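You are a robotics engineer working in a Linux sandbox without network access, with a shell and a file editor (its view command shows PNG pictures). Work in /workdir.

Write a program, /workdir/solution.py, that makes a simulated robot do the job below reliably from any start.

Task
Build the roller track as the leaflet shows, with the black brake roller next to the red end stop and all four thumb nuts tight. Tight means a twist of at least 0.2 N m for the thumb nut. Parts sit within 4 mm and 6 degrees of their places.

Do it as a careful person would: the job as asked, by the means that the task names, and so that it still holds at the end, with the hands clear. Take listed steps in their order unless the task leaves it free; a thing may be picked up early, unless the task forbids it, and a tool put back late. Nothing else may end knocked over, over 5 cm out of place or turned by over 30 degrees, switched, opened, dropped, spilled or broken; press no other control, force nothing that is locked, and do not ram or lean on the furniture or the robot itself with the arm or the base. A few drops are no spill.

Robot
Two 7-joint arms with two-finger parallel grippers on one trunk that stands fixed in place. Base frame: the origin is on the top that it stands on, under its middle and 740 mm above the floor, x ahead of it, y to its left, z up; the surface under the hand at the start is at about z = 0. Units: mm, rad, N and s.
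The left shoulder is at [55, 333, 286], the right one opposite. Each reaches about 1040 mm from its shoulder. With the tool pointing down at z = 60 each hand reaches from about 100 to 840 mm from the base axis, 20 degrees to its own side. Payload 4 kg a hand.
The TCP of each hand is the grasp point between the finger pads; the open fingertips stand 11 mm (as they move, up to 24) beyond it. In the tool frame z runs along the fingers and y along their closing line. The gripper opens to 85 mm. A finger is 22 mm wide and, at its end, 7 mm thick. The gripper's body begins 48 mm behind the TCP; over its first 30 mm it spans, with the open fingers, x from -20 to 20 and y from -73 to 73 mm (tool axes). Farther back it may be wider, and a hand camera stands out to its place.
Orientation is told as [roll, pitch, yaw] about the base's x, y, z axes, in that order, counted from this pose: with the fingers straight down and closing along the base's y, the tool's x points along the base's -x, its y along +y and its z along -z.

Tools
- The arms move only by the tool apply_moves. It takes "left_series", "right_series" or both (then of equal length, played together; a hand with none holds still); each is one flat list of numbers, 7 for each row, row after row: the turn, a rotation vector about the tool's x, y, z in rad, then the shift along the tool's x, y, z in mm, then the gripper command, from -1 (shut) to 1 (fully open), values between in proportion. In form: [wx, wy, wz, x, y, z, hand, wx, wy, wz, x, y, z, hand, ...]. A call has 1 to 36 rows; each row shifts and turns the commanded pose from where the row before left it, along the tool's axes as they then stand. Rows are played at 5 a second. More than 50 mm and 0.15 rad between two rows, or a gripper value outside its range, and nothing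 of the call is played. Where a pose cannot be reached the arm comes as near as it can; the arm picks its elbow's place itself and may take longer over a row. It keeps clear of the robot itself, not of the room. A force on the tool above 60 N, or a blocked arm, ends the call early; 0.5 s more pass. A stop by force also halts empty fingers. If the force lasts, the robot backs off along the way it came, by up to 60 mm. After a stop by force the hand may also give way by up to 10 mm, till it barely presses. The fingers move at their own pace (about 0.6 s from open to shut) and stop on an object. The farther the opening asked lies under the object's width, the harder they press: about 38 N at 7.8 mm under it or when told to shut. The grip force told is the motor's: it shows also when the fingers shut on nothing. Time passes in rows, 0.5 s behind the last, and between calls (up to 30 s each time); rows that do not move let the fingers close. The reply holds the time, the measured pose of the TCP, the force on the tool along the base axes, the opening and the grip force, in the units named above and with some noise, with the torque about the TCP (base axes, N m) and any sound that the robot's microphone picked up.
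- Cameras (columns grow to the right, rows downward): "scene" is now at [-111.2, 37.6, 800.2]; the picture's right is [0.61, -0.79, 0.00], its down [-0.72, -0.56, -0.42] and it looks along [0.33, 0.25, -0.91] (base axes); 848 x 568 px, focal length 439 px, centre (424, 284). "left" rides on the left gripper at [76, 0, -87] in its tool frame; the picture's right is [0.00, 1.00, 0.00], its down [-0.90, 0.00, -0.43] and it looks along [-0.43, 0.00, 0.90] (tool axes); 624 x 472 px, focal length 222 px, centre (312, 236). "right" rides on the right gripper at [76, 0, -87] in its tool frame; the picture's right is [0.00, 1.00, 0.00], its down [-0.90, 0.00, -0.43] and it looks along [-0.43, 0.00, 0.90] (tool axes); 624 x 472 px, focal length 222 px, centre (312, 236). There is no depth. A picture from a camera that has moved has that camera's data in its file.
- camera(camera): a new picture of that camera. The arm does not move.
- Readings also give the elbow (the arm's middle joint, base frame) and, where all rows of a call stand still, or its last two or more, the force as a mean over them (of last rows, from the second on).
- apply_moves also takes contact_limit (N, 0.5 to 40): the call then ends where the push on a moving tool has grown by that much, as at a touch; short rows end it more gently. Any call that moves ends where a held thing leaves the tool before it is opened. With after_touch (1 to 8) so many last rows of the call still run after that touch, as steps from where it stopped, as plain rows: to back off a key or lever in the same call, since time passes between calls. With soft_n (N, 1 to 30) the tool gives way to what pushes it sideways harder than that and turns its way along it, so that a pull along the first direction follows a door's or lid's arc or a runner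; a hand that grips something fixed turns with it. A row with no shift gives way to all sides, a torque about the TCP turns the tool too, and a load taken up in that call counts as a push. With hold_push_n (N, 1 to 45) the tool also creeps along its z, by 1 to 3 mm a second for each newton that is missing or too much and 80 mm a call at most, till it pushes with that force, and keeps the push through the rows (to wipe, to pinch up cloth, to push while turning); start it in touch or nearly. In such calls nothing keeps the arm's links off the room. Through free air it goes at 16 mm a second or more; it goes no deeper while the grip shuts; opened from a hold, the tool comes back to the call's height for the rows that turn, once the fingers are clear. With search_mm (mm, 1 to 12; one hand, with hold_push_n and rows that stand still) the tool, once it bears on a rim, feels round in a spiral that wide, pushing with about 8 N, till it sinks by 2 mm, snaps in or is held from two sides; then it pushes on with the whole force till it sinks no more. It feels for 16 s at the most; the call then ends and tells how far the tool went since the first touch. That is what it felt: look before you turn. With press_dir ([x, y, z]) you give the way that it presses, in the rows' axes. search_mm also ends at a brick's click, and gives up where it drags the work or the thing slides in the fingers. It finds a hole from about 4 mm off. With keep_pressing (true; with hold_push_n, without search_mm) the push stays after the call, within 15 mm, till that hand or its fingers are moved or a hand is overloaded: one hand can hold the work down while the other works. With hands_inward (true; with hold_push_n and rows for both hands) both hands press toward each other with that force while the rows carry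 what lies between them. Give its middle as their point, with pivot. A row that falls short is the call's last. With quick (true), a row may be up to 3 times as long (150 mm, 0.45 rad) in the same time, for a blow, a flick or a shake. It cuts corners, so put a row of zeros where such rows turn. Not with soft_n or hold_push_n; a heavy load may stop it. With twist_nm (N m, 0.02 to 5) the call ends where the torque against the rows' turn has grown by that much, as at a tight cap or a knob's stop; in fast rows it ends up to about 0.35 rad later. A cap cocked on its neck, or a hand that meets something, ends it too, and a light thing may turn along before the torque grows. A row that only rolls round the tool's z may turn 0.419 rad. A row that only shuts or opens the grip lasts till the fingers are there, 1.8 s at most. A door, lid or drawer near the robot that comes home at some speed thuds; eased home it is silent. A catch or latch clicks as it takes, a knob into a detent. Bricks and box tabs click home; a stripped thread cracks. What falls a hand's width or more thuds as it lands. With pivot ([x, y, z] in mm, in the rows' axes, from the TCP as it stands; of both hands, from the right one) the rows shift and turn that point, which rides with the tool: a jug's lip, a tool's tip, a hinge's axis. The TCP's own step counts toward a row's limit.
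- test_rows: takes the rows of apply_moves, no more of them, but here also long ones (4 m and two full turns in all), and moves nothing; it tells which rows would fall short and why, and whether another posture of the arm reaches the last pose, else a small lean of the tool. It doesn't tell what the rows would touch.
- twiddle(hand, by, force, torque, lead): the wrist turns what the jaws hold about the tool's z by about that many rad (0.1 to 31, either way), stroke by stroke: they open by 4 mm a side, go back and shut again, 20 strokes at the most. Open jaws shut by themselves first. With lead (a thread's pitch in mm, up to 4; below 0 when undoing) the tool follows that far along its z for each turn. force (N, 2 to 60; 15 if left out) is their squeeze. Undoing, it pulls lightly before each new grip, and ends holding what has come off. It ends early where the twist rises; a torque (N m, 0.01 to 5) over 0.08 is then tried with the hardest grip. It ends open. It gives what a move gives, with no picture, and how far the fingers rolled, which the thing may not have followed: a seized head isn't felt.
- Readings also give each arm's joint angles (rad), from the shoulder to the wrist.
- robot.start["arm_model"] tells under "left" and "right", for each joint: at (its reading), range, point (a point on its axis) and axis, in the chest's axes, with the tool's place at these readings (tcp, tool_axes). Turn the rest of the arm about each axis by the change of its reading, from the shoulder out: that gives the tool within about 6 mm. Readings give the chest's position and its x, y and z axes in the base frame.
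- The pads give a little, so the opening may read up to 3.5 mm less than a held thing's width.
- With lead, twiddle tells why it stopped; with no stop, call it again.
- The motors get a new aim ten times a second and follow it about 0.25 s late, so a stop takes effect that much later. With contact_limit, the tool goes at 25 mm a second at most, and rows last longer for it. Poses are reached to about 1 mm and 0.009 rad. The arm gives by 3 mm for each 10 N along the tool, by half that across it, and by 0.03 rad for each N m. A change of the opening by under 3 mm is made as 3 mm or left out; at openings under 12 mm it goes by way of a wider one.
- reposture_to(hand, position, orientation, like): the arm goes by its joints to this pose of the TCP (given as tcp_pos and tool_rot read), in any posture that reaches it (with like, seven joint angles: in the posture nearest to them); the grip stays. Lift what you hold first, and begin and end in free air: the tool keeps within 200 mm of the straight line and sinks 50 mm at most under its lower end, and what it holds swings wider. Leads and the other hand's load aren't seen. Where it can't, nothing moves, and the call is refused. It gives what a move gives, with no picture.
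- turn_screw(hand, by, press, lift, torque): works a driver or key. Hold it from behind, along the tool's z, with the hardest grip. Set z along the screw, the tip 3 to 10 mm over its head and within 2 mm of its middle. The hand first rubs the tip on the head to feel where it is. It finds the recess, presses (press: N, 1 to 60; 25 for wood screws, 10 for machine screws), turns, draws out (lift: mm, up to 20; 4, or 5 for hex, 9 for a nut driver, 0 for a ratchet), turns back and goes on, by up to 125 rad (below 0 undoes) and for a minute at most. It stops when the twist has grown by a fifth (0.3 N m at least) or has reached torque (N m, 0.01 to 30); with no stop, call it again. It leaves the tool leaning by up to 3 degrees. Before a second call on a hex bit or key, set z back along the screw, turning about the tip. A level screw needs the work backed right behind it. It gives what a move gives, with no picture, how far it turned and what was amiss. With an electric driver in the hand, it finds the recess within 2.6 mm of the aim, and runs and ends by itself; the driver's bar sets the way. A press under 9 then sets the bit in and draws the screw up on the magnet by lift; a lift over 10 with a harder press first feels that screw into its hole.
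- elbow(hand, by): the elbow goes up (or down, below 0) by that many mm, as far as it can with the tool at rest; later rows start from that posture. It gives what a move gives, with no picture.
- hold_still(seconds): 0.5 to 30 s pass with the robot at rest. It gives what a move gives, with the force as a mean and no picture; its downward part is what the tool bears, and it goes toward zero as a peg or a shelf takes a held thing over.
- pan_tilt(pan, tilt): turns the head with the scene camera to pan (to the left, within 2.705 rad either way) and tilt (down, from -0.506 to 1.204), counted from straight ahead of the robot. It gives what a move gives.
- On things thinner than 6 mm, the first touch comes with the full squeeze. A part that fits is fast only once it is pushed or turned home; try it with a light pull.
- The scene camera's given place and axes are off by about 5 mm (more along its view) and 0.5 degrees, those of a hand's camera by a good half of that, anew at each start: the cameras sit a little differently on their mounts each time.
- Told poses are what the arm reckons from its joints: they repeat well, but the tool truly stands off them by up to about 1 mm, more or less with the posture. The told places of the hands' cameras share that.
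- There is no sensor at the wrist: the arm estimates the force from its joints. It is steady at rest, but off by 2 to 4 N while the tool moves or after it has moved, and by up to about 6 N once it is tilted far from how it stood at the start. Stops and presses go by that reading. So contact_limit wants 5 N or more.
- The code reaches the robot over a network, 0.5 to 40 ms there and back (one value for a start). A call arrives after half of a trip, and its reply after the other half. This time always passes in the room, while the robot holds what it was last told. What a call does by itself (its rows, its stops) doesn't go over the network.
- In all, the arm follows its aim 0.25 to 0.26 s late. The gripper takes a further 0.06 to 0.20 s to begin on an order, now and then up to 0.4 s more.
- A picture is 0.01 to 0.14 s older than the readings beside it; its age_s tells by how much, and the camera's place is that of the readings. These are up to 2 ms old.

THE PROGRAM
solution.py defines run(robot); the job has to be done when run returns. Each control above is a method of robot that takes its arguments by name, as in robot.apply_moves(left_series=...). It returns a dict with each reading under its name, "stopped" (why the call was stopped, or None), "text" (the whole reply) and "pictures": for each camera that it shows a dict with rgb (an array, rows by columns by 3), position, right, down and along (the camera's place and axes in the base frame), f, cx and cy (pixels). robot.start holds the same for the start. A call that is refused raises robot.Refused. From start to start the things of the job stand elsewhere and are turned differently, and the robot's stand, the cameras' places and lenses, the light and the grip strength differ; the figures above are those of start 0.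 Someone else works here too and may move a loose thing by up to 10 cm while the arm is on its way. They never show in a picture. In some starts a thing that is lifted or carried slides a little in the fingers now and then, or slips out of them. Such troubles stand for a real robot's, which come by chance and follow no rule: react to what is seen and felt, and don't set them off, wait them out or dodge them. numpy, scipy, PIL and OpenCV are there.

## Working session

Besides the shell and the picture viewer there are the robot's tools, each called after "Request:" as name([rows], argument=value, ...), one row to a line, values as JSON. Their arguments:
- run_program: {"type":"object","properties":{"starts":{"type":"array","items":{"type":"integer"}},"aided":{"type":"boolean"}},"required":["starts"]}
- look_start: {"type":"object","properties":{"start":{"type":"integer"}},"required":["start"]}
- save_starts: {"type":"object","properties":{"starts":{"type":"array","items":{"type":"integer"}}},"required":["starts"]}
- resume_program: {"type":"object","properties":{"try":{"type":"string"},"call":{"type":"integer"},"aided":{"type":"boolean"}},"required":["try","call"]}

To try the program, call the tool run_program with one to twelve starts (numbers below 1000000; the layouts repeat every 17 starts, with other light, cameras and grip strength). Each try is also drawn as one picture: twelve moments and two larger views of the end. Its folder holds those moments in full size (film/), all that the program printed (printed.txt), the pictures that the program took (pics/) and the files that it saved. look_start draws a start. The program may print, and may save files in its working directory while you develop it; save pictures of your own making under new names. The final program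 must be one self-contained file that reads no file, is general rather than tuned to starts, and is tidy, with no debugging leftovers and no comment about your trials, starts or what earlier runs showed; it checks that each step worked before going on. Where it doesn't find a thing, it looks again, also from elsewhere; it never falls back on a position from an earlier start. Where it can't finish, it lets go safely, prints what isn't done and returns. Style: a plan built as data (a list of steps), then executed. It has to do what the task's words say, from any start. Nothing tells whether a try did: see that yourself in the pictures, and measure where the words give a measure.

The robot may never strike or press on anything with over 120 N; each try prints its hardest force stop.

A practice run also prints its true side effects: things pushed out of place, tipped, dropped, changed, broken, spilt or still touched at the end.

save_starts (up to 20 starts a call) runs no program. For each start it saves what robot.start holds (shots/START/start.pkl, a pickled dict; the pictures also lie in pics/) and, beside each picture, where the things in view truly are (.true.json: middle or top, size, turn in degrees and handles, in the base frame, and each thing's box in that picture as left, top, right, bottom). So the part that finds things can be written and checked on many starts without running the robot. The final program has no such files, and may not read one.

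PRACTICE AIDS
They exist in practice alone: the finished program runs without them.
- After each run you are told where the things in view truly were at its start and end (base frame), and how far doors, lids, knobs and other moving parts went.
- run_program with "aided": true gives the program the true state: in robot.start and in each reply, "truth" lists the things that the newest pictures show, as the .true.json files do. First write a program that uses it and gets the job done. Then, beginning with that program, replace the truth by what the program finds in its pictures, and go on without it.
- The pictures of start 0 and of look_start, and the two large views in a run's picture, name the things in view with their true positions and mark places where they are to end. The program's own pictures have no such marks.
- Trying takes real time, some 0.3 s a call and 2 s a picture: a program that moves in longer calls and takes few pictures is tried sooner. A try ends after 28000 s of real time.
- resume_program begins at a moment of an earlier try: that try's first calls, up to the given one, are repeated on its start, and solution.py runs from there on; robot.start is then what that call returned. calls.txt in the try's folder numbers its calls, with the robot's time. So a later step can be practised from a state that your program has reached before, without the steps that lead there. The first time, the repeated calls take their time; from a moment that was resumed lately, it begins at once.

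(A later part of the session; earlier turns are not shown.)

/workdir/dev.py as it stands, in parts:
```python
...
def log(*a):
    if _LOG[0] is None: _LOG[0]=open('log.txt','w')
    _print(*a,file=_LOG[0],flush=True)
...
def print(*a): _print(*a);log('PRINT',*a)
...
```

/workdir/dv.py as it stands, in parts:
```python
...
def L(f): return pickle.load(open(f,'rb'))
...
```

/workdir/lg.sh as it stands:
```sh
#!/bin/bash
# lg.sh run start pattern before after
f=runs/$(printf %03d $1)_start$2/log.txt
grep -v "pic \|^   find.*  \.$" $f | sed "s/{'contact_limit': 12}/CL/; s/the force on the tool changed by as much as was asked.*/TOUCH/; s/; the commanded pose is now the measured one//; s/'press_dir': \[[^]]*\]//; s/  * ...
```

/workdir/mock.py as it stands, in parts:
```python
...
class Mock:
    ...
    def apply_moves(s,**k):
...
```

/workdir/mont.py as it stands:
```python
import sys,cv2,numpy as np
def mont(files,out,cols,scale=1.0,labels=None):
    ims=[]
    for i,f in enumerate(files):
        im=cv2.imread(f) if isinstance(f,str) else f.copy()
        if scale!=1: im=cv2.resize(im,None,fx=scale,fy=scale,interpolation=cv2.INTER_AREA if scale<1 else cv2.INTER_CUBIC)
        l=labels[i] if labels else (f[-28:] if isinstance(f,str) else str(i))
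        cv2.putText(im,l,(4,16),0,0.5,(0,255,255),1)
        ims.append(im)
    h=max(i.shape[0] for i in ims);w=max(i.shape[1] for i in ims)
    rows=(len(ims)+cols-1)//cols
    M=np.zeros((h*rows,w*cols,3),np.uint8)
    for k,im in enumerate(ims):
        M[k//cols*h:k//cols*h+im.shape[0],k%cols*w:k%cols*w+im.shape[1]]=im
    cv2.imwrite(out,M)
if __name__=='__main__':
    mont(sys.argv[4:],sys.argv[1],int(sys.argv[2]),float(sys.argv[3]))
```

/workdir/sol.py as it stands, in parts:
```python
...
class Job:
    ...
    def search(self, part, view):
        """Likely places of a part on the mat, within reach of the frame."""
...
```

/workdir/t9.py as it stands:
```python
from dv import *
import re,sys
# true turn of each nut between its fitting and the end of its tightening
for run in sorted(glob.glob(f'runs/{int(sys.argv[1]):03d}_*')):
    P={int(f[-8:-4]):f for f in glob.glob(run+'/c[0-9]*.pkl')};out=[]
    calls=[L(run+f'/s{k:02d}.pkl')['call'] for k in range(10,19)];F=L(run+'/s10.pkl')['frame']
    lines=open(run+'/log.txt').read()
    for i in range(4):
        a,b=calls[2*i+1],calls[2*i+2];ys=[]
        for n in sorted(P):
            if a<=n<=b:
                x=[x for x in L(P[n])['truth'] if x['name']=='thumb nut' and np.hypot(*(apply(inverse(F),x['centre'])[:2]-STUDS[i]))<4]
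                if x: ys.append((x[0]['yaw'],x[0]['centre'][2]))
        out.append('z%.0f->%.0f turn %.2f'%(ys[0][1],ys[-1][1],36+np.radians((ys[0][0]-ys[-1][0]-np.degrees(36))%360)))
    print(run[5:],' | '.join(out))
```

```bash
cd /workdir && python3 t9.py 35; grep -c "meets_resistance False" runs/035_*/log.txt; W=200 ./lg.sh 35 27 "did not get the nut" 14 14; echo ======; W=200 ./lg.sh 35 52 "came down on" 22 12; echo =====;  W=200 ./lg.sh 35 59 "not in its seat" 22 12
```

```text
035_start17 z62->56 turn 38.43 | z62->56 turn 38.45 | z62->56 turn 38.45 | z62->56 turn 38.47
035_start23 z62->56 turn 38.33 | z62->56 turn 38.28 | z62->56 turn 38.26 | z62->56 turn 38.34
035_start27 z62->56 turn 38.52 | z62->56 turn 38.54 | z62->56 turn 38.55 | z62->56 turn 39.01
035_start36 z62->56 turn 38.62 | z62->56 turn 38.64 | z62->56 turn 38.64 | z62->56 turn 38.64
035_start52 z62->56 turn 38.68 | z62->56 turn 38.68 | z62->56 turn 38.69 | z62->56 turn 38.68
035_start55 z62->56 turn 38.40 | z62->56 turn 38.36 | z62->56 turn 38.43 | z62->56 turn 38.41
035_start59 z62->56 turn 38.59 | z62->56 turn 38.62 | z62->56 turn 38.61 | z62->56 turn 38.62
035_start62 z62->56 turn 38.41 | z62->56 turn 38.43 | z62->56 turn 38.40 | z62->56 turn 38.41
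runs/035_start17/log.txt:0
runs/035_start23/log.txt:0
runs/035_start27/log.txt:0
runs/035_start36/log.txt:0
runs/035_start52/log.txt:0
runs/035_start55/log.txt:0
runs/035_start59/log.txt:0
runs/035_start62/log.txt:0
 [411 l 15 t=752.7] [373. -81.9 75.9] w 35.7 0.0 F [ 0.9 0.4 -1.8] Tz 0.04 q [ 1.5 1. 1.1 -1.7] 
 [412 l 2 t=754.0] [373. -81.5 76.8] w 25.9 40.7 F [0.1 0.1 0.9] Tz -0.04 q [ 1.5 1. 1.1 -1.7] 
 [413 l 13 t=759.1] [372.7 -81.8 75.7] w 24.8 41.1 F [ 0.1 -0.6 -1.7] Tz -0.19 q [ 0.4 1. -0.9 1.7] 
 turn stroke 4.8 lean 0
 [414 l 15 t=764.1] [372.8 -82.7 77.6] w 36.0 0.0 F [ 0.9 0.2 -0.9] Tz -0.14 q [ 1.4 0.9 0.9 -1.8] 
 [415 l 2 t=765.4] [373.1 -80.7 76.2] w 24.8 40.9 F [ 2.7 -1.1 -0.8] Tz -0.13 q [ 1.4 0.9 0.9 -1.8] 
 [416 l 13 t=769.7] [371.5 -81.7 75.4] w 24.8 40.8 F [-0.8 -0.7 -1.5] Tz 0.0 q [ 0.4 1.1 -1.1 1.7] 
 turn stroke 4.8 lean 0
 [417 l 12 t=773.7] [380.2 -77.9 77.2] w 35.7 0.1 F [11.8 4.2 -1.9] Tz -0.53 q [ 1.5 1. 1.1 -0.7] 
 [418 l 2 t=774.8] [372.6 -81.9 77.3] w 24.8 41.6 F [11.3 4.2 1.2] Tz -0.23 q [ 1.5 1. 1.1 -0.8] 
 [419 l 8 t=777.4] [386.3 -63. 74.5] w 0.0 30.8 F [28.5 28.2 3.8] Tz -0.05 q [ 0.5 0.9 -0.8 0.9] 
 turn stroke 2.9 lean 0
 [420 l 8 t=780.9] [367.4 -81.8 77.4] w 36.8 8.5 F [4.3 5.6 2.3] Tz -0.19 q [ 1.3 0.8 0.6 -0.2] 
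 [421 l 2 t=782.6] [371.9 -75.6 76.8] w 22.4 30.4 F [-0.3 17. 8.8] Tz -0.06 q [ 1.3 0.8 0.6 -0.2] 
PRINT tighten thumb nut 4: the fingers did not get the nut
 [422 l 1 t=785.0] [372.8 -75.6 82. ] w 35.3 0.5 F [ 1. -0.2 3.9] Tz -0.11 q [ 1.3 0.8 0.6 -0.2] 
 [423 l 2 t=786.7] [370.4 -85.1 108.2] w 33.6 0.1 F [ 1.7 0.5 -1.4] Tz -0.32 q [ 1.3 0.8 0.6 -0.2] 
 seated tighten thumb nut 4 [ 0.4 0.3 -7.2 -0. 0.1 -0. ] err [-0.9 0.8 -1.4]
 [425 l 1 t=788.0] [369. -83.7 96.9] w 36.8 0.0 F [ 0.6 0. -1.1] Tz -0.29 q [ 1.3 0.8 0.6 -0.2] 
 [426 l 3 t=789.1] [373.1 -81.4 100.5] w 36.8 0.1 F [ 0.4 0. -1.1] Tz -0.23 q [ 1.3 0.8 0.6 -0.2] 
 [427 l 5 t=790.6] CL [372.3 -81.7 76.2] w 36.8 0.0 F [0.7 0.6 0. ] Tz -0.11 q [ 1.3 0.8 0.6 -0.1] 
 [428 l 3 t=791.7] [369.4 -84.1 73. ] w 36.8 0.1 F [ 1.7 0.4 -1.9] Tz -0.05 q [ 1.3 0.8 0.6 -0.1] 
 [429 l 2 t=793.0] [371.5 -81.2 76.8] w 26.9 41.2 F [-2.2 -0.8 2.2] Tz -0.28 q [ 1.3 0.8 0.6 -0.1] 
 [430 l 8 t=795.8] [371.6 -81.4 77.1] w 26.9 40.2 F [-0.1 0.2 -0.6] Tz 0.23 q [ 0.4 1. -1.1 1.7] 
 turn stroke 3.0 lean 0
 [431 l 13 t=800.0] [372. -81.7 76.6] w 36.0 0.1 F [ 0.6 -0.3 -0.7] Tz -0.08 q [ 1.5 1. 1. -1.1] 
 [432 l 2 t=801.3] [373.2 -81.5 76.4] w 25.9 40.8 F [ 3.3 -1.5 -0.4] Tz 0.08 q [ 1.5 1. 1. -1.1] 
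 [433 l 9 t=804.4] [373. -81.6 77. ] w 26.2 40.6 F [ 3.1 -1. -2.3] Tz 0.06 q [ 0.4 1. -1. 1.1] 
 turn stroke 3.6 lean 0
======
 measure_load [ 3.8 -0.4 27.4 -2.1 -2.1 4. ] change [ 0.1 -0.2 -2.3] err [-0.5 -0. -0.1] -0.7
 seat_in [-1.4 -0.2 0.1 0. 0. -3.4]
 [123 r 2 t=167.3] [ 302.1 -246.2 99.1] w 16.0 43.5 F [0.6 0.2 0.3] Tz 0.24 q [ 0.4 0.3 0.2 -0.2] 
 [124 r 3 t=168.4] [ 301.2 -245.5 100.4] w 16.0 44.3 F [1.2 0.1 0. ] Tz 0.17 q [ 0.5 0.3 0.2 -0.2] 
 [125 r 7 t=170.3] CL [ 301.9 -245.8 67.2] w 16.0 43.7 F [ 0.9 -0.1 5.6] Tz 0.1 q [ 0.4 0.4 0.1 -0.2] 
 [126 r 1 t=171.6] [ 301.6 -245.9 67.1] w 28.0 0.1 F [ 0.2 0. -0.1] Tz 0.09 q [ 0.4 0.4 0.1 -0.2] 
 [127 r 3 t=172.7] [ 301.2 -245.3 108.7] w 28.0 0.1 F [ 0.8 0.5 -0.6] Tz 0.08 q [ 0.5 0.2 0.2 -0.2] 
 seat_in [-1.4 0.2 -0.1 0. 0. -2.7]
 seated fit the end stop [-1.3 -0.5 -0.1 0.1 0. -2.1] err [ 0.1 -0.8 -0.1] 0.0
== 8 fit guide rail 1 call 128 t=172.7 cpu=11
 find guide rail 0.86 [ 358.3 -408.2 14.1 5.3 -0. ] err [-1.7 -3.2 -1.9] 0.3; 0.83 [ 343.8 -347. 14.6 0. 0. ] err [ 3.8 -2. -1.4] 0.0 .
 choose right -2.19 [ 358.3 -408.2 14.1 -174.7 0. ] lean -0.0 off -55 relay False
 [130 r 6 t=175.0] [ 414.3 -402.9 107.3] w 23.9 0.1 F [ 0.6 -0.5 0.7] Tz 0.1 q [-0.1 0.4 0.2 0.4] 
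 find guide rail 0.95 [ 359.5 -405.7 16.1 5.2 0. ] err [-0.5 -0.7 0.1] 0.2; 0.64 [ 339.2 -344.9 15.7 179.8 0. ] err [-0.8 0.1 -0.3] -0.2 .
 choose right -2.54 [ 359.5 -405.7 16.1 -174.8 -0. ] lean -0.0 off -55 relay False
 [133 r 2 t=176.3] [ 415. -400.1 65.4] w 23.9 0.0 F [-0.4 -0.2 0.3] Tz 0.1 q [-0.1 0.5 0.1 0.4] 
 [134 r 6 t=177.8] CL [ 415.8 -400.1 55.8] w 23.9 0.1 F [ 0.5 -0.6 1.1] Tz 0.09 q [-0.1 0.6 0.1 0.4] stopped in row 5 (right hand): TOUCH
 [135 r 2 t=179.1] [ 415.5 -400.2 55.8] w 23.9 0.0 F [ 0.1 -0.6 0.4] Tz 0.14 q [-0.1 0.6 0.1 0.4] 
 [136 r 4 t=180.2] CL [ 415.8 -400.2 55.8] w 23.9 0.1 F [ 1.1 -0.1 0.5] Tz 0.22 q [-0.1 0.6 0.1 0.4] stopped in row 3 (right hand): TOUCH
 [137 r 2 t=181.5] [ 415.7 -400.2 55.9] w 23.9 0.1 F [ 1. -1.1 0.2] Tz 0.24 q [-0.1 0.6 0.1 0.4] 
 [138 r 4 t=182.6] CL [ 415.4 -400.2 55.8] w 23.9 0.3 F [ 0.9 -0.8 0.8] Tz 0.19 q [-0.1 0.5 0.1 0.4] stopped in row 3 (right hand): TOUCH
 [139 r 2 t=183.9] [ 415.4 -400.3 55.9] w 23.9 0.0 F [ 1.1 -1. -0.3] Tz 0.18 q [-0.1 0.5 0.1 0.4] 
PRINT fit guide rail 1: the fingers came down on something
 [140 r 1 t=184.8] [ 415.4 -400.3 55.8] w 34.0 0.0 F [ 1.1 -1. -0.2] Tz 0.17 q [-0.1 0.5 0.1 0.4] 
 [141 r 3 t=185.9] [ 415.7 -399.9 109.7] w 34.0 0.0 F [ 0. -0.2 -1.1] Tz 0.17 q [-0.1 0.4 0.2 0.4] 
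 find guide rail 0.87 [ 410.3 -387.1 16. 1.5 0. ] err [-1.7 -0.1 -0. ] -0.5; 0.60 [ 339. -344.8 15.7 179.9 0. ] err [-1. 0.2 -0.3] -0.1 .
 choose right -2.26 [ 410.3 -387.1 16. -178.5 -0. ] lean -0.0 off -55 relay False
 [144 r 3 t=187.8] [ 466.2 -384.9 109.1] w 23.9 0.1 F [ 1.2 -2.1 -1.7] Tz 0.19 q [-0. 0.5 0.2 0.3] 
 [146 r 4 t=189.1] [ 468.9 -495.7 124.7] w 23.9 0.0 F [-0.4 -1. -0.2] Tz 0.3 q [-0.3 0.5 0.2 0.5] 
 [148 r 4 t=190.4] [ 465.6 -385.1 109.4] w 23.9 0.1 F [ 1.2 -1. 0.9] Tz 0.14 q [-0. 0.5 0.2 0.3] 
 find guide rail 0.72 [ 410.9 -387.3 16.9 1.5 0. ] err [-1.1 -0.3 0.9] -0.5 .
 choose right -1.84 [ 410.9 -387.3 16.9 -178.5 -0. ] lean -0.0 off -55 relay False
 [150 r 2 t=192.0] [ 466.1 -384.9 68.7] w 23.9 0.0 F [-1. -0.7 -0.3] Tz 0.25 q [-0. 0.6 0.1 0.3] 
 [151 r 7 t=193.9] CL [ 466. -385.2 37.3] w 23.9 0.0 F [ 0.9 -0.3 0. ] Tz 0.07 q [-0.1 0.7 0.1 0.3] 
 [152 r 1 t=195.0] [ 466.1 -385.2 37.4] w 12.0 43.7 F [0.9 0.2 1. ] Tz 0.06 q [-0.1 0.7 0.1 0.3] 
=====
 choose left -2.21 [ 335.3 2.1 14.3 -179.1 0. ] lean -0.0 off -55 relay False
 [121 l 6 t=156.4] [391.7 2.1 107.6] w 23.9 0.0 F [0.4 1.1 2.6] Tz -0.03 q [ 0.3 0.7 -0.8 -1.3] 
 find guide rail 0.85 [334.5 3.6 16. 0.7 0. ] err [-0.5 -0.4 -0. ] -0.3 .
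 choose left -2.24 [ 334.5 3.6 16. -179.3 -0. ] lean -0.0 off -55 relay False
 [124 l 2 t=157.8] [389.4 3.6 66.3] w 23.9 0.1 F [0.4 0.2 2.6] Tz 0.09 q [ 0.3 0.8 -0.7 -1.4] 
 [125 l 6 t=159.5] CL [390.3 3.6 36.4] w 23.9 0.0 F [ 2.3 -0.8 0.8] Tz 0.12 q [ 0.4 0.8 -0.6 -1.4] 
 [126 l 1 t=160.6] [390.3 3.7 36.4] w 12.0 39.0 F [ 0.6 -0.4 1.6] Tz 0.0 q [ 0.4 0.8 -0.6 -1.4] 
 measure_load [-55.8 0.3 20.4 -0.1 2.1 2.9] change [0. 0.1 2.1] err [-0.5 -0.4 0. ] -0.3
 [128 l 18 t=164.9] [349.9 326.1 121.7] w 12.0 38.8 F [1.1 0.3 0.1] Tz 0.05 q [-0.3 0.3 -0.4 -1.8] 
 measure_load [-55.6 0.1 20.8 0. 1.1 3.1] change [-0.1 -0.3 -0.9] err [ 0.2 -0.5 -0.1] 0.1
 seat_in [ 0.2 -0. 0.2 0. 0. 0.2]
 [130 l 1 t=165.7] [373.3 325.1 104.6] w 12.0 38.7 F [ 1.4 0.4 -1.5] Tz 0.01 q [-0.3 0.4 -0.4 -1.9] 
 [131 l 3 t=166.8] [373.5 326.6 107.1] w 12.0 39.4 F [4.1 1.4 0.8] Tz 0.1 q [-0.3 0.4 -0.4 -1.9] 
 [132 l 3 t=167.9] [373. 325.8 105.5] w 12.0 38.8 F [1.7 0.8 0.7] Tz -0.01 q [-0.3 0.4 -0.4 -1.8] 
 [133 l 7 t=170.0] CL [373.4 325.4 76.5] w 12.0 38.6 F [0.3 1.6 6.9] Tz 0.13 q [-0.2 0.5 -0.3 -1.9] 
 [134 l 12 t=172.9] {'hold_push_n': 8, } [372.4 324.9 76.3] w 12.0 38.4 F [ 0.2 -0.9 4.6] Tz -0.02 q [-0.2 0.5 -0.3 -1.9] 
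 [135 l 1 t=174.3] [372. 325. 76.1] w 23.9 0.1 F [ 1.1 1. -0.7] Tz 0.01 q [-0.2 0.5 -0.3 -1.9] 
 [136 l 2 t=175.2] [372.7 324.9 109.2] w 23.9 0.0 F [ 1.5 -0.5 0.7] Tz 0.0 q [-0.3 0.4 -0.4 -1.8] 
 [138 l 3 t=176.4] [442.7 325.8 124.1] w 23.9 0.1 F [-1. 0.3 1.5] Tz -0.07 q [-0.2 0.5 -0.3 -1.8] 
 [140 l 3 t=177.6] [373.1 325.7 109.2] w 23.9 0.0 F [ 0.9 -0.7 0.4] Tz 0.05 q [-0.3 0.4 -0.4 -1.8] 
 seat_in [ 0.2 -0.3 0.1 0. 0. -0.8]
 seated fit guide rail 1 NONE err [ 1.3 0.6 -0. ] 0.0
PRINT fit guide rail 1: the guide rail is not in its seat
 [141 l 1 t=178.6] [373.1 325.7 109.2] w 34.0 0.0 F [ 1.4 -1.2 0.3] Tz -0.04 q [-0.3 0.4 -0.4 -1.8] 
 [142 l 2 t=179.6] [372.7 324.9 144.5] w 34.0 0.0 F [1.2 1.6 1.7] Tz -0.02 q [-0.3 0.3 -0.4 -1.8] 
 find guide rail 0.75 [370.2 275.5 16.3 90. -0. ] err [ -1.8 5.5 -39.7] 0.0 .
 choose left -5.43 [370.2 275.5 16.3 -90. 0. ] lean -0.0 off -55 relay False
 [145 l 2 t=181.8] [370.6 331. 108.1] w 23.9 0.0 F [ 0.8 0.2 -1.2] Tz 0.06 q [-0.3 0.4 -0.3 -1.8] 
 [147 l 3 t=183.0] [440.7 331.1 122.9] w 23.9 0.1 F [ 1.4 0.9 -0.4] Tz 0.06 q [-0.3 0.5 -0.4 -1.8] 
 [149 l 3 t=184.1] [370. 331.7 108.5] w 23.9 0.1 F [1.9 0.3 1.4] Tz 0.07 q [-0.3 0.4 -0.3 -1.8] 
 find guide rail 0.80 [372. 269.4 55.6 89.9 0.1] err [-0. -0.6 -0.4] -0.1 .
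 choose left -7.14 [372. 269.4 55.6 -90.1 -0.1] lean -0.0 off -55 relay False
 seat_in [ 0.1 -0.4 0.3 0. 0. -0.6]
 seated fit guide rail 1 NONE err [ 1.3 0.6 -0. ] 0.0
 [151 l 1 t=186.8] [372.9 324.8 106.3] w 23.9 0.0 F [0.3 0.3 0.7] Tz 0.02 q [-0.3 0.4 -0.3 -1.8] 
```

```bash
cd /workdir && cat > t8.py <<'E'
import re,sys,glob,numpy as np
# per nut: worst force and offset in strokes
for f in sorted(sum((glob.glob(f'runs/{int(a):03d}_*/log.txt') for a in sys.argv[1:]),[])):
    cur=None;out=[]
    for l in list(open(f))+['== 99 x']:
        m=re.match(r'== (\d+) (\w+)',l)
        if m:
            if cur and cur['p']:
                p=np.array(cur['p']);c=np.median(p,0);F=np.array(cur['F']);q=np.array(cur['q'])
                sh=np.array([55,333 if cur['h']=='l' else -333])
                out.append(f"{cur['h']} r{np.hypot(*(c[:2]-sh)):.0f} off{np.hypot(*(p-c)[:,:2].T).max():4.1f} F{np.linalg.norm(F,axis=1).max():3.0f} dq3 {np.ptp(q[:,2]):.1f} l{cur['lean']:>5}")
            cur=dict(p=[],F=[],q=[],h='',lean='') if m[2]=='tighten' else None;continue
        if cur is None: continue
        m=re.match(r'\s+\[\d+ apply (\w) \d+ t=[\d.]+\].*?\[([^\]]*)\] w .* F \[([^\]]*)\] Tz .* q \[([^\]]*)\]',l)
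        if m:
            p=list(map(float,m[2].split()))
            if p[2]<85: cur['p'].append(p);cur['F'].append(list(map(float,m[3].split())));cur['q'].append(list(map(float,m[4].split())));cur['h']=m[1]
        m=re.search(r'lean (\S+)',l)
        if m and 'stroke' in l: cur['lean']=m[1]
    print(f[5:-8].ljust(12),' | '.join(out))
E
python3 t8.py 29 32 35; W=200 ./lg.sh 35 27 "== 17" 12 24
```

```text
029_start17  
029_start18  
029_start21  l r300 off 1.3 F  4 dq3 2.2 l      | l r398 off 1.1 F  5 dq3 2.5 l      | r r628 off 2.2 F  6 dq3 2.2 l      | r r680 off 0.9 F  6 dq3 1.9 l     
029_start22  l r273 off 1.7 F  6 dq3 2.0 l      | l r359 off23.8 F 31 dq3 3.0 l      | r r610 off11.9 F  8 dq3 1.3 l      | r r658 off 1.1 F  5 dq3 2.2 l     
029_start24  r r675 off 8.7 F  8 dq3 0.9 l      | l r318 off 0.8 F  4 dq3 2.6 l      | l r364 off 0.8 F  5 dq3 2.4 l      | l r447 off 1.2 F  8 dq3 2.5 l     
029_start26  r r584 off 1.2 F  5 dq3 2.3 l      | r r640 off23.6 F 32 dq3 2.3 l      | r r310 off 1.1 F  4 dq3 2.3 l      | r r405 off 3.7 F  8 dq3 2.6 l     
029_start36  l r205 off35.5 F 39 dq3 0.5 l      | l r330 off24.4 F 37 dq3 3.0 l      | l r282 off 2.3 F  6 dq3 1.9 l      | r r552 off 1.6 F  7 dq3 2.4 l     
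029_start37  r r584 off 0.8 F  4 dq3 2.3 l      | r r640 off 1.3 F  4 dq3 2.2 l      | l r453 off 0.8 F  5 dq3 2.4 l      | l r523 off 1.4 F  5 dq3 2.4 l     
029_start47  r r522 off 2.2 F  4 dq3 2.1 l      | l r312 off 1.2 F  5 dq3 2.2 l      | l r483 off 1.5 F  6 dq3 2.1 l      | l r536 off 1.3 F  4 dq3 2.4 l     
029_start48  r r253 off 1.0 F  4 dq3 1.5 l      | r r382 off15.7 F 35 dq3 2.8 l      | r r312 off18.4 F 47 dq3 2.4 l      | r r424 off25.3 F 35 dq3 2.8 l     
032_start17  l r262 off 0.9 F  5 dq3 1.7 l      | l r370 off 1.8 F  5 dq3 2.3 l      | r r580 off 1.9 F  6 dq3 2.2 l      | r r636 off 1.3 F  5 dq3 2.3 l     
032_start18  r r399 off 1.2 F  7 dq3 2.4 l      | r r477 off 1.7 F  7 dq3 2.5 l      | l r641 off 1.4 F  5 dq3 2.2 l      | r r322 off 2.3 F  6 dq3 2.3 l     
032_start22  l r273 off 1.1 F  7 dq3 1.9 l      | l r359 off 1.1 F  7 dq3 2.3 l      | r r619 off13.7 F  5 dq3 1.3 l      | r r658 off 1.4 F  4 dq3 2.2 l     
032_start23  l r341 off 1.9 F  6 dq3 2.7 l      | l r429 off 1.5 F  8 dq3 2.5 l      | r r677 off 9.2 F  8 dq3 0.9 l      | l r318 off 1.6 F  6 dq3 2.4 l     
032_start24  l r185 off13.6 F  6 dq3 0.4 l      | l r318 off 1.4 F  7 dq3 2.2 l      | l r364 off 1.4 F  6 dq3 2.4 l      | l r447 off 1.8 F  7 dq3 2.5 l     
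032_start26  r r584 off 2.5 F  4 dq3 2.4 l      | r r640 off 1.3 F  7 dq3 2.4 l      | r r310 off 1.2 F  5 dq3 2.3 l      | r r406 off 1.6 F  7 dq3 2.5 l     
032_start27  r r584 off 1.5 F  8 dq3 2.3 l      | r r639 off 1.8 F  6 dq3 2.2 l      | r r310 off 2.8 F  7 dq3 2.4 l      | l r522 off 1.3 F  5 dq3 2.5 l     
032_start36  l r206 off12.8 F  7 dq3 0.5 l      | l r330 off 2.1 F  8 dq3 2.4 l      | l r282 off 1.0 F  6 dq3 1.8 l      | r r552 off 3.3 F  8 dq3 2.4 l     
035_start17  l r262 off 1.3 F  5 dq3 1.7 l    0 | l r370 off 2.8 F  5 dq3 2.3 l    0 | r r580 off 1.7 F  4 dq3 2.3 l    0 | r r636 off 3.7 F  8 dq3 2.2 l    0
035_start23  l r341 off 1.3 F  6 dq3 2.3 l    0 | l r429 off 1.7 F  7 dq3 2.4 l    0 | r r676 off 8.6 F  6 dq3 0.9 l  0.3 | l r318 off 2.3 F  7 dq3 2.4 l    0
035_start27  r r584 off 2.4 F  5 dq3 2.3 l    0 | r r640 off 1.9 F  6 dq3 2.1 l    0 | r r311 off 3.5 F  7 dq3 1.9 l    0 | l r522 off23.2 F 40 dq3 2.4 l    0
035_start36  l r208 off12.8 F  7 dq3 0.5 l-0.42 | l r330 off 1.4 F  7 dq3 2.2 l    0 | l r281 off 1.3 F  5 dq3 1.8 l    0 | r r552 off 1.3 F  7 dq3 2.3 l    0
035_start52  r r399 off 1.8 F  4 dq3 2.4 l    0 | r r477 off 1.4 F  7 dq3 2.4 l    0 | l r642 off 2.3 F  5 dq3 2.2 l    0 | r r322 off 1.3 F  6 dq3 2.1 l    0
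035_start55  l r300 off 0.9 F  7 dq3 2.1 l    0 | l r397 off 1.5 F  7 dq3 2.4 l    0 | r r628 off 1.2 F  6 dq3 2.3 l    0 | r r680 off 1.2 F  8 dq3 2.0 l    0
035_start59  l r207 off13.7 F  6 dq3 0.4 l-0.42 | l r330 off 1.6 F  6 dq3 2.3 l    0 | l r281 off 1.4 F  8 dq3 2.0 l    0 | l r384 off 1.4 F  4 dq3 2.5 l    0
035_start62  r r584 off 2.4 F  5 dq3 2.4 l    0 | l r337 off 1.6 F  5 dq3 2.1 l    0 | l r453 off 1.6 F  4 dq3 2.4 l    0 | l r523 off 1.5 F  4 dq3 2.4 l    0
 [377 l 5 t=670.9] CL [ 168.4 -328.5 30.2] w 36.8 0.0 F [ 2.8 0.6 -2.1] Tz -0.14 q [ 0.9 1.2 -0.8 -1.8] 
 [378 l 1 t=671.8] [ 168.3 -328.4 30.1] w 26.9 41.6 F [ 2.7 0.7 -2.1] Tz -0.14 q [ 0.9 1.2 -0.8 -1.8] 
 measure_load [ 1.2 -0.1 23.5 0. 400.4 -0. ] change [0.9 0. 0.4] err [-1.2 -0.4 0. ]
 [380 l 14 t=675.1] [363.5 -93.8 117.9] w 26.9 40.8 F [ 1.8 0.5 -2.2] Tz -0.24 q [ 0.3 0.8 -0.7 -2.1] 
 measure_load [ 1.1 -0.1 23.5 0.1 407.8 -0. ] change [ 0. -0.1 7.4] err [-0.7 -0.2 -0.2]
 seat_in [ 1.1 0.6 0. -0. 0. 0. ]
 [382 l 1 t=676.0] [371.9 -75. 100.8] w 26.9 41.3 F [ 0.9 -1.2 -2.6] Tz -0.18 q [ 0.2 0.8 -0.7 -2.1] 
 [383 l 3 t=677.1] [376.1 -74.5 98.7] w 26.9 40.6 F [ 1.2 0.1 -1.6] Tz -0.1 q [ 0.2 0.8 -0.7 -2.1] 
 [384 l 4 t=678.4] CL [375.4 -75.2 83.9] w 26.9 40.5 F [-0.9 0.3 4.1] Tz -0.1 q [ 0.2 0.8 -0.7 -2.1] 
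 [385 l 1 t=679.8] [375.3 -75.1 83.7] w 35.7 0.2 F [ 1.6 -0.1 -1.5] Tz -0.15 q [ 0.2 0.8 -0.7 -2.1] 
 [386 l 2 t=680.6] [376.4 -74.1 117.2] w 35.7 0.0 F [ 2.9 -0.5 -1.8] Tz -0.3 q [ 0.2 0.8 -0.7 -2.1] 
 seated fit thumb nut 4 [ 1.1 1.1 0.9 -0. 0.3 0. ] err [-0.1 0.1 0.7]
== 17 tighten thumb nut 4 call 387 t=680.6 cpu=17
 [388 l 5 t=682.3] [368.5 -81.5 112.9] w 35.7 0.1 F [-0.3 0.3 -1.2] Tz -0.29 q [ 0.7 0.7 -0.5 -2.4] 
 seated tighten thumb nut 4 [ 1.1 0.7 0.9 -0. 0.3 -0. ] err [-0.5 0.1 0.7]
 [390 l 1 t=683.0] [368.7 -82.5 101.9] w 35.7 0.1 F [ 1.9 -0.8 -0.1] Tz -0.11 q [ 0.7 0.7 -0.4 -2.4] 
 [391 l 3 t=684.2] [372.9 -82. 100.2] w 35.7 0.0 F [ 1. -0.7 -0.7] Tz -0.27 q [ 0.7 0.8 -0.4 -2.4] 
 [392 l 5 t=685.7] CL [372.8 -81.6 75.7] w 35.7 0.0 F [ 1.2 0.4 -0.8] Tz -0.05 q [ 0.7 0.8 -0.4 -2.4] 
 [393 l 3 t=686.8] [368.7 -82.4 77.4] w 35.7 0.1 F [ 1.9 -0.4 1.1] Tz -0.08 q [ 0.7 0.8 -0.4 -2.4] 
 [394 l 2 t=688.1] [372.3 -82.3 76.3] w 26.9 41.0 F [ 0.6 0.8 -0.7] Tz -0.08 q [ 0.7 0.8 -0.4 -2.4] 
 [395 l 12 t=693.5] [373.4 -81.9 75.9] w 26.9 41.0 F [ 0.7 -1.2 -1. ] Tz -0.02 q [ 0.3 1.2 -1.3 1.6] 
 turn stroke 4.5 lean 0
 [396 l 15 t=699.0] [372.4 -81.7 76.5] w 36.4 0.1 F [ 1.9 -0.8 -1.3] Tz -0.17 q [ 1.5 0.9 1. -1.7] 
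 [397 l 2 t=700.1] [373.1 -81.9 76.7] w 26.2 41.4 F [-0.3 0. -1.1] Tz -0.15 q [ 1.5 0.9 1. -1.7] 
 [398 l 13 t=704.4] [372.4 -82. 75.8] w 26.2 40.8 F [-3.2 -0.5 1.4] Tz -0.18 q [ 0.3 1.1 -1.2 1.6] 
 turn stroke 4.8 lean 0
 [399 l 15 t=709.2] [372.5 -82.6 76.4] w 36.0 0.2 F [ 2. -0.6 -0.3] Tz -0.17 q [ 1.5 1. 1.1 -1.7] 
 [400 l 2 t=710.3] [373.1 -81.6 76.2] w 24.8 41.2 F [ 1.6 -0.5 -1. ] Tz -0.21 q [ 1.5 1. 1.1 -1.7] 
 [401 l 13 t=714.5] [372.3 -82. 75.3] w 24.8 40.7 F [-2.7 -3.5 -0.3] Tz -0.12 q [ 0.4 1.1 -1.1 1.7] 
 turn stroke 4.8 lean 0
 [402 l 15 t=720.2] [372.7 -82. 76.4] w 35.7 0.1 F [0.8 0.3 1.3] Tz -0.2 q [ 1.5 1. 1.1 -1.7] 
 [403 l 2 t=721.3] [373.2 -81.1 76.3] w 24.8 40.5 F [1. 1.6 1. ] Tz -0.22 q [ 1.5 1. 1.1 -1.7] 
 [404 l 13 t=725.7] [371.9 -81.4 75.5] w 24.8 40.8 F [-1.9 -1.8 -0.7] Tz 0.07 q [ 0.4 1. -0.9 1.8] 
 turn stroke 4.8 lean 0
 [405 l 15 t=730.7] [372.1 -81.7 76.3] w 35.7 0.0 F [ 1.7 -1.2 -2.4] Tz -0.19 q [ 1.4 0.9 0.9 -1.8] 
 [406 l 2 t=732.0] [373.1 -81.5 75.9] w 25.2 40.8 F [ 1.1 -0.7 -2.7] Tz -0.22 q [ 1.4 0.9 0.9 -1.8] 
 [407 l 13 t=736.2] [372.2 -82. 75.2] w 24.8 40.4 F [-2.4 -1.1 -0.5] Tz -0.1 q [ 0.4 1.1 -1.1 1.6] 
```

```bash
cd /workdir && ls runs/035_start27/ | grep -v "^c0" | head -40; sed -n 410,424p runs/035_start27/calls.txt | cut -c1-250; python3 - <<'E'
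from dv import *
st=L('shots/10/start.pkl');m=st['arm_model']['left'];print(m['range']);print(np.round(m['point']));
c=L('runs/035_start27/c0424.pkl');print({k:v for k,v in c['st'].items() if k!='text'})
for x in c['truth']: print(x['name'],x['centre'],x.get('size'),x['yaw'])
E
```

```text
calls.txt
film
film.png
log.txt
pics
printed.txt
s00.pkl
s01.pkl
s02.pkl
s03.pkl
s04.pkl
s05.pkl
s06.pkl
s07.pkl
s08.pkl
s09.pkl
s10.pkl
s11.pkl
s12.pkl
s13.pkl
s14.pkl
s15.pkl
s16.pkl
s17.pkl
s18.pkl
solution.py
410 746.8 s apply_moves
411 752.7 s apply_moves
412 754.0 s apply_moves
413 759.1 s apply_moves
414 764.1 s apply_moves
415 765.4 s apply_moves
416 769.7 s apply_moves
417 773.7 s apply_moves
418 774.8 s apply_moves
419 777.4 s apply_moves
420 780.9 s apply_moves
421 782.6 s apply_moves
422 785.0 s apply_moves
423 786.7 s apply_moves
424 786.7 s camera
[[-3.05433, 3.05433], [-2.19911, 2.19911], [-3.05433, 3.05433], [0.03491, 2.53073], [-3.05433, 3.05433], [-2.04204, 2.04204], [-3.05433, 3.05433]]
[[  60.  330. -128.]
 [  62.  335.    0.]
 [ 145.  308.  192.]
 [ 228.  271.  381.]
 [ 388.  402.  349.]
 [ 467.  470.  334.]
 [ 468.  470.  167.]]
{'stopped': None, 'time_s': 786.7, 'left_tcp_pos': [370.4, -85.1, 108.2], 'left_tool_rot': [0.01, -0.005, 2.805], 'left_contact_force': [1.7, 0.5, -1.4], 'left_torque': [-0.19, 0.38, -0.32], 'left_width': 33.6, 'left_finger_force': 0.1, 'left_joint angles': [1.288, 0.754, 0.627, 1.552, -0.51, 1.004, -0.175], 'left_elbow': [146.8, 53.1, 590.0], 'right_tcp_pos': [294.2, -691.5, 307.2], 'right_tool_rot': [0.005, 0.002, 0.206], 'right_contact_force': [0.4, 2.4, -1.9], 'right_torque': [-0.5, 0.0, 0.1], 'right_width': 36.0, 'right_finger_force': 0.0, 'right_joint angles': [-0.202, 0.508, 1.276, 1.52, -0.485, 1.478, -1.447], 'right_elbow': [264.3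, -382.1, 649.9], "left joints allow a turn about the tool's z of": [4.363, -3.316], 'chest position': [0.2, -0.2, 285.9], 'chest axes': [[1.0, 0.0, 0.0], [0.0, 1.0, 0.0], [0.0, 0.0, 1.0]], 'head pan, tilt': [0.075, 1.114]}
track roller [306.0, 195.0, 30.0] [28.0, 28.0, 144.0] 90.0
track roller [304.0, 146.0, 30.0] [28.0, 28.0, 144.0] 90.0
track roller [305.0, 45.0, 30.0] [28.0, 28.0, 144.0] 90.0
track roller [304.0, 95.0, 30.0] [28.0, 28.0, 144.0] 90.0
brake roller [304.0, -5.0, 30.0] [28.0, 28.0, 144.0] 90.0
end stop [304.0, -45.0, 40.0] [16.0, 144.0, 52.0] -90.0
guide rail [236.0, 71.0, 56.0] [330.0, 21.0, 32.0] -90.0
guide rail [372.0, 71.0, 56.0] [330.0, 21.0, 32.0] 90.0
thumb nut [373.0, 222.0, 56.0] [27.0, 27.0, 16.0] 101.0
thumb nut [373.0, -82.0, 56.0] [27.0, 27.0, 16.0] 34.0
thumb nut [237.0, 222.0, 56.0] [27.0, 27.0, 16.0] -24.0
thumb nut [237.0, -82.0, 56.0] [27.0, 27.0, 16.0] -95.0
leaflet [560.0, 98.0, 133.0] [420.0, 193.0, 265.0] -91.0
narrow label roll [405.0, -605.0, 37.0] [58.0, 58.0, 52.0] 0.0
print head [305.0, -605.0, 19.0] [82.0, 50.0, 22.0] -90.0
platen roller [229.0, -603.0, 17.0] [18.0, 18.0, 125.0] 0.0
```

```bash
cd /workdir && cat > solution.py <<'E'
import numpy as np
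def run(robot):
    r=robot.start
    print({k:v for k,v in r.items() if k.startswith('left') or k.startswith('head')})
    for i in range(3):
        r=robot.hold_still(seconds=0.5)
        print(r['left_tcp_pos'],r['left_contact_force'],r['left_torque'],r['left_joint angles'],r['left_elbow'])
    robot.camera(camera='left')
    for i in range(3):
        r=robot.apply_moves(left_series=[0,0,0,0,0,-10,-0.15])
        print(r['left_tcp_pos'],r['left_contact_force'],r['left_torque'],r['left_joint angles'],r['left_elbow'])
E
```

```text
(no output)
```

Request:
resume_program(try="035_start27", call=417, aided=true)

```text
start 27: the program ran to its end; ended at 780 s after 7 calls; force stops 0; side effects: none; picture: runs/036_start27/film.png
truly, at the start (base frame, mm): track roller middle [342.0, 493.0, 22.0], turned 65.0 degrees; track roller middle [324.0, 454.0, 22.0], turned 65.0 degrees; track roller middle [287.0, 376.0, 22.0], turned 65.0 degrees; track roller middle [269.0, 337.0, 22.0], turned 65.0 degrees; brake roller middle [308.0, 420.0, 22.0], turned 65.0 degrees; end stop middle [396.0, -285.0, 26.0], turned -56.0 degrees; guide rail middle [340.0, -145.0, 16.0], turned 0.0 degrees; guide rail middle [340.0, -197.0, 16.0], turned 0.0 degrees; thumb nut middle [124.0, -137.0, 8.0], turned 79.0 degrees; thumb nut middle [162.0, -331.0, 8.0], turned 64.0 degrees; thumb nut middle [254.0, -263.0, 8.0], turned 118.0 degrees; thumb nut middle [472.0, -405.0, 8.0], turned -88.0 degrees; leaflet middle [560.0, 98.0, 133.0], turned -91.0 degrees; roller rest middle [307.0, 417.0, 6.0], turned -115.0 degrees
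truly, at the end (base frame, mm): track roller middle [306.0, 195.0, 30.0], turned 90.0 degrees; track roller middle [304.0, 146.0, 30.0], turned 90.0 degrees; track roller middle [305.0, 45.0, 30.0], turned 90.0 degrees; track roller middle [304.0, 95.0, 30.0], turned 90.0 degrees; brake roller middle [304.0, -5.0, 30.0], turned 90.0 degrees; end stop middle [304.0, -45.0, 40.0], turned -90.0 degrees; guide rail middle [236.0, 71.0, 56.0], turned -90.0 degrees; guide rail middle [372.0, 71.0, 56.0], turned 90.0 degrees; thumb nut middle [373.0, -82.0, 56.0], turned 102.0 degrees; thumb nut middle [237.0, -82.0, 56.0], turned -95.0 degrees; leaflet middle [560.0, 98.0, 133.0], turned -91.0 degrees; narrow label roll middle [405.0, -605.0, 37.0], turned 0.0 degrees; print head middle [305.0, -605.0, 19.0], turned -90.0 degrees; platen roller middle [229.0, -603.0, 17.0], turned 0.0 degrees; parts board middle [330.0, -605.0, 6.0], turned -90.0 degrees; spare printer base middle [301.0, -820.0, 28.0], turned -90.0 degrees
{'left_tcp_pos': [380.4, -77.9, 77.4], 'left_tool_rot': [0.006, 0.007, -2.611], 'left_contact_force': [11.8, 4.2, -1.9], 'left_torque': [-0.1, -0.26, -0.53], 'left_width': 35.7, 'left_finger_force': 0.0, 'left_joint angles': [1.478, 0.958, 1.051, 1.592, -0.897, 1.129, -0.738], 'left_elbow': [101.0, -15.0, 523.1], "left joints allow a turn about the tool's z of": [5.236, -2.443], 'head pan, tilt': [0.075, 1.114]}
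[380.2, -78.2, 77.4] [11.7, 3.9, -1.6] [-0.09, -0.26, -0.52] [1.48, 0.96, 1.052, 1.592, -0.894, 1.127, -0.737] [100.1, -16.0, 523.0]
[380.2, -78.2, 77.4] [11.7, 3.9, -1.6] [-0.11, -0.27, -0.53] [1.482, 0.96, 1.052, 1.592, -0.894, 1.127, -0.737] [100.1, -16.0, 523.0]
[380.2, -78.3, 77.4] [11.7, 3.8, -1.5] [-0.11, -0.27, -0.54] [1.48, 0.96, 1.052, 1.592, -0.895, 1.127, -0.737] [100.1, -16.0, 523.0]
[372.3, -81.2, 85.0] [2.3, 0.7, -0.8] [-0.26, 0.2, -0.08] [1.485, 0.942, 1.047, 1.583, -0.88, 1.152, -0.75] [97.7, -11.9, 528.9]
[372.7, -80.0, 95.0] [1.9, 0.3, -0.6] [-0.38, 0.07, -0.08] [1.487, 0.927, 1.056, 1.578, -0.862, 1.168, -0.759] [97.1, -7.9, 534.0]
[372.7, -80.6, 105.1] [0.1, 0.2, -1.8] [-0.32, -0.2, -0.21] [1.491, 0.913, 1.065, 1.567, -0.846, 1.185, -0.771] [95.8, -3.9, 538.9]
```

```bash
cd /workdir && ls runs/036_start27/pics runs/036_start27/film; python3 - <<'E'
import cv2,glob
a=cv2.imread(sorted(glob.glob('runs/036_start27/pics/*left.png'))[-1]);cv2.imwrite('v/a.png',cv2.resize(a,None,fx=2,fy=2,interpolation=cv2.INTER_CUBIC))
E
```

```text
runs/036_start27/film:
00_0s.png
01_34s.png
02_61s.png
03_98s.png
04_142s.png
05_177s.png
06_247s.png
07_312s.png
08_437s.png
09_605s.png
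10_671s.png
11_780s.png

runs/036_start27/pics:
474_left.json
474_left.png
```

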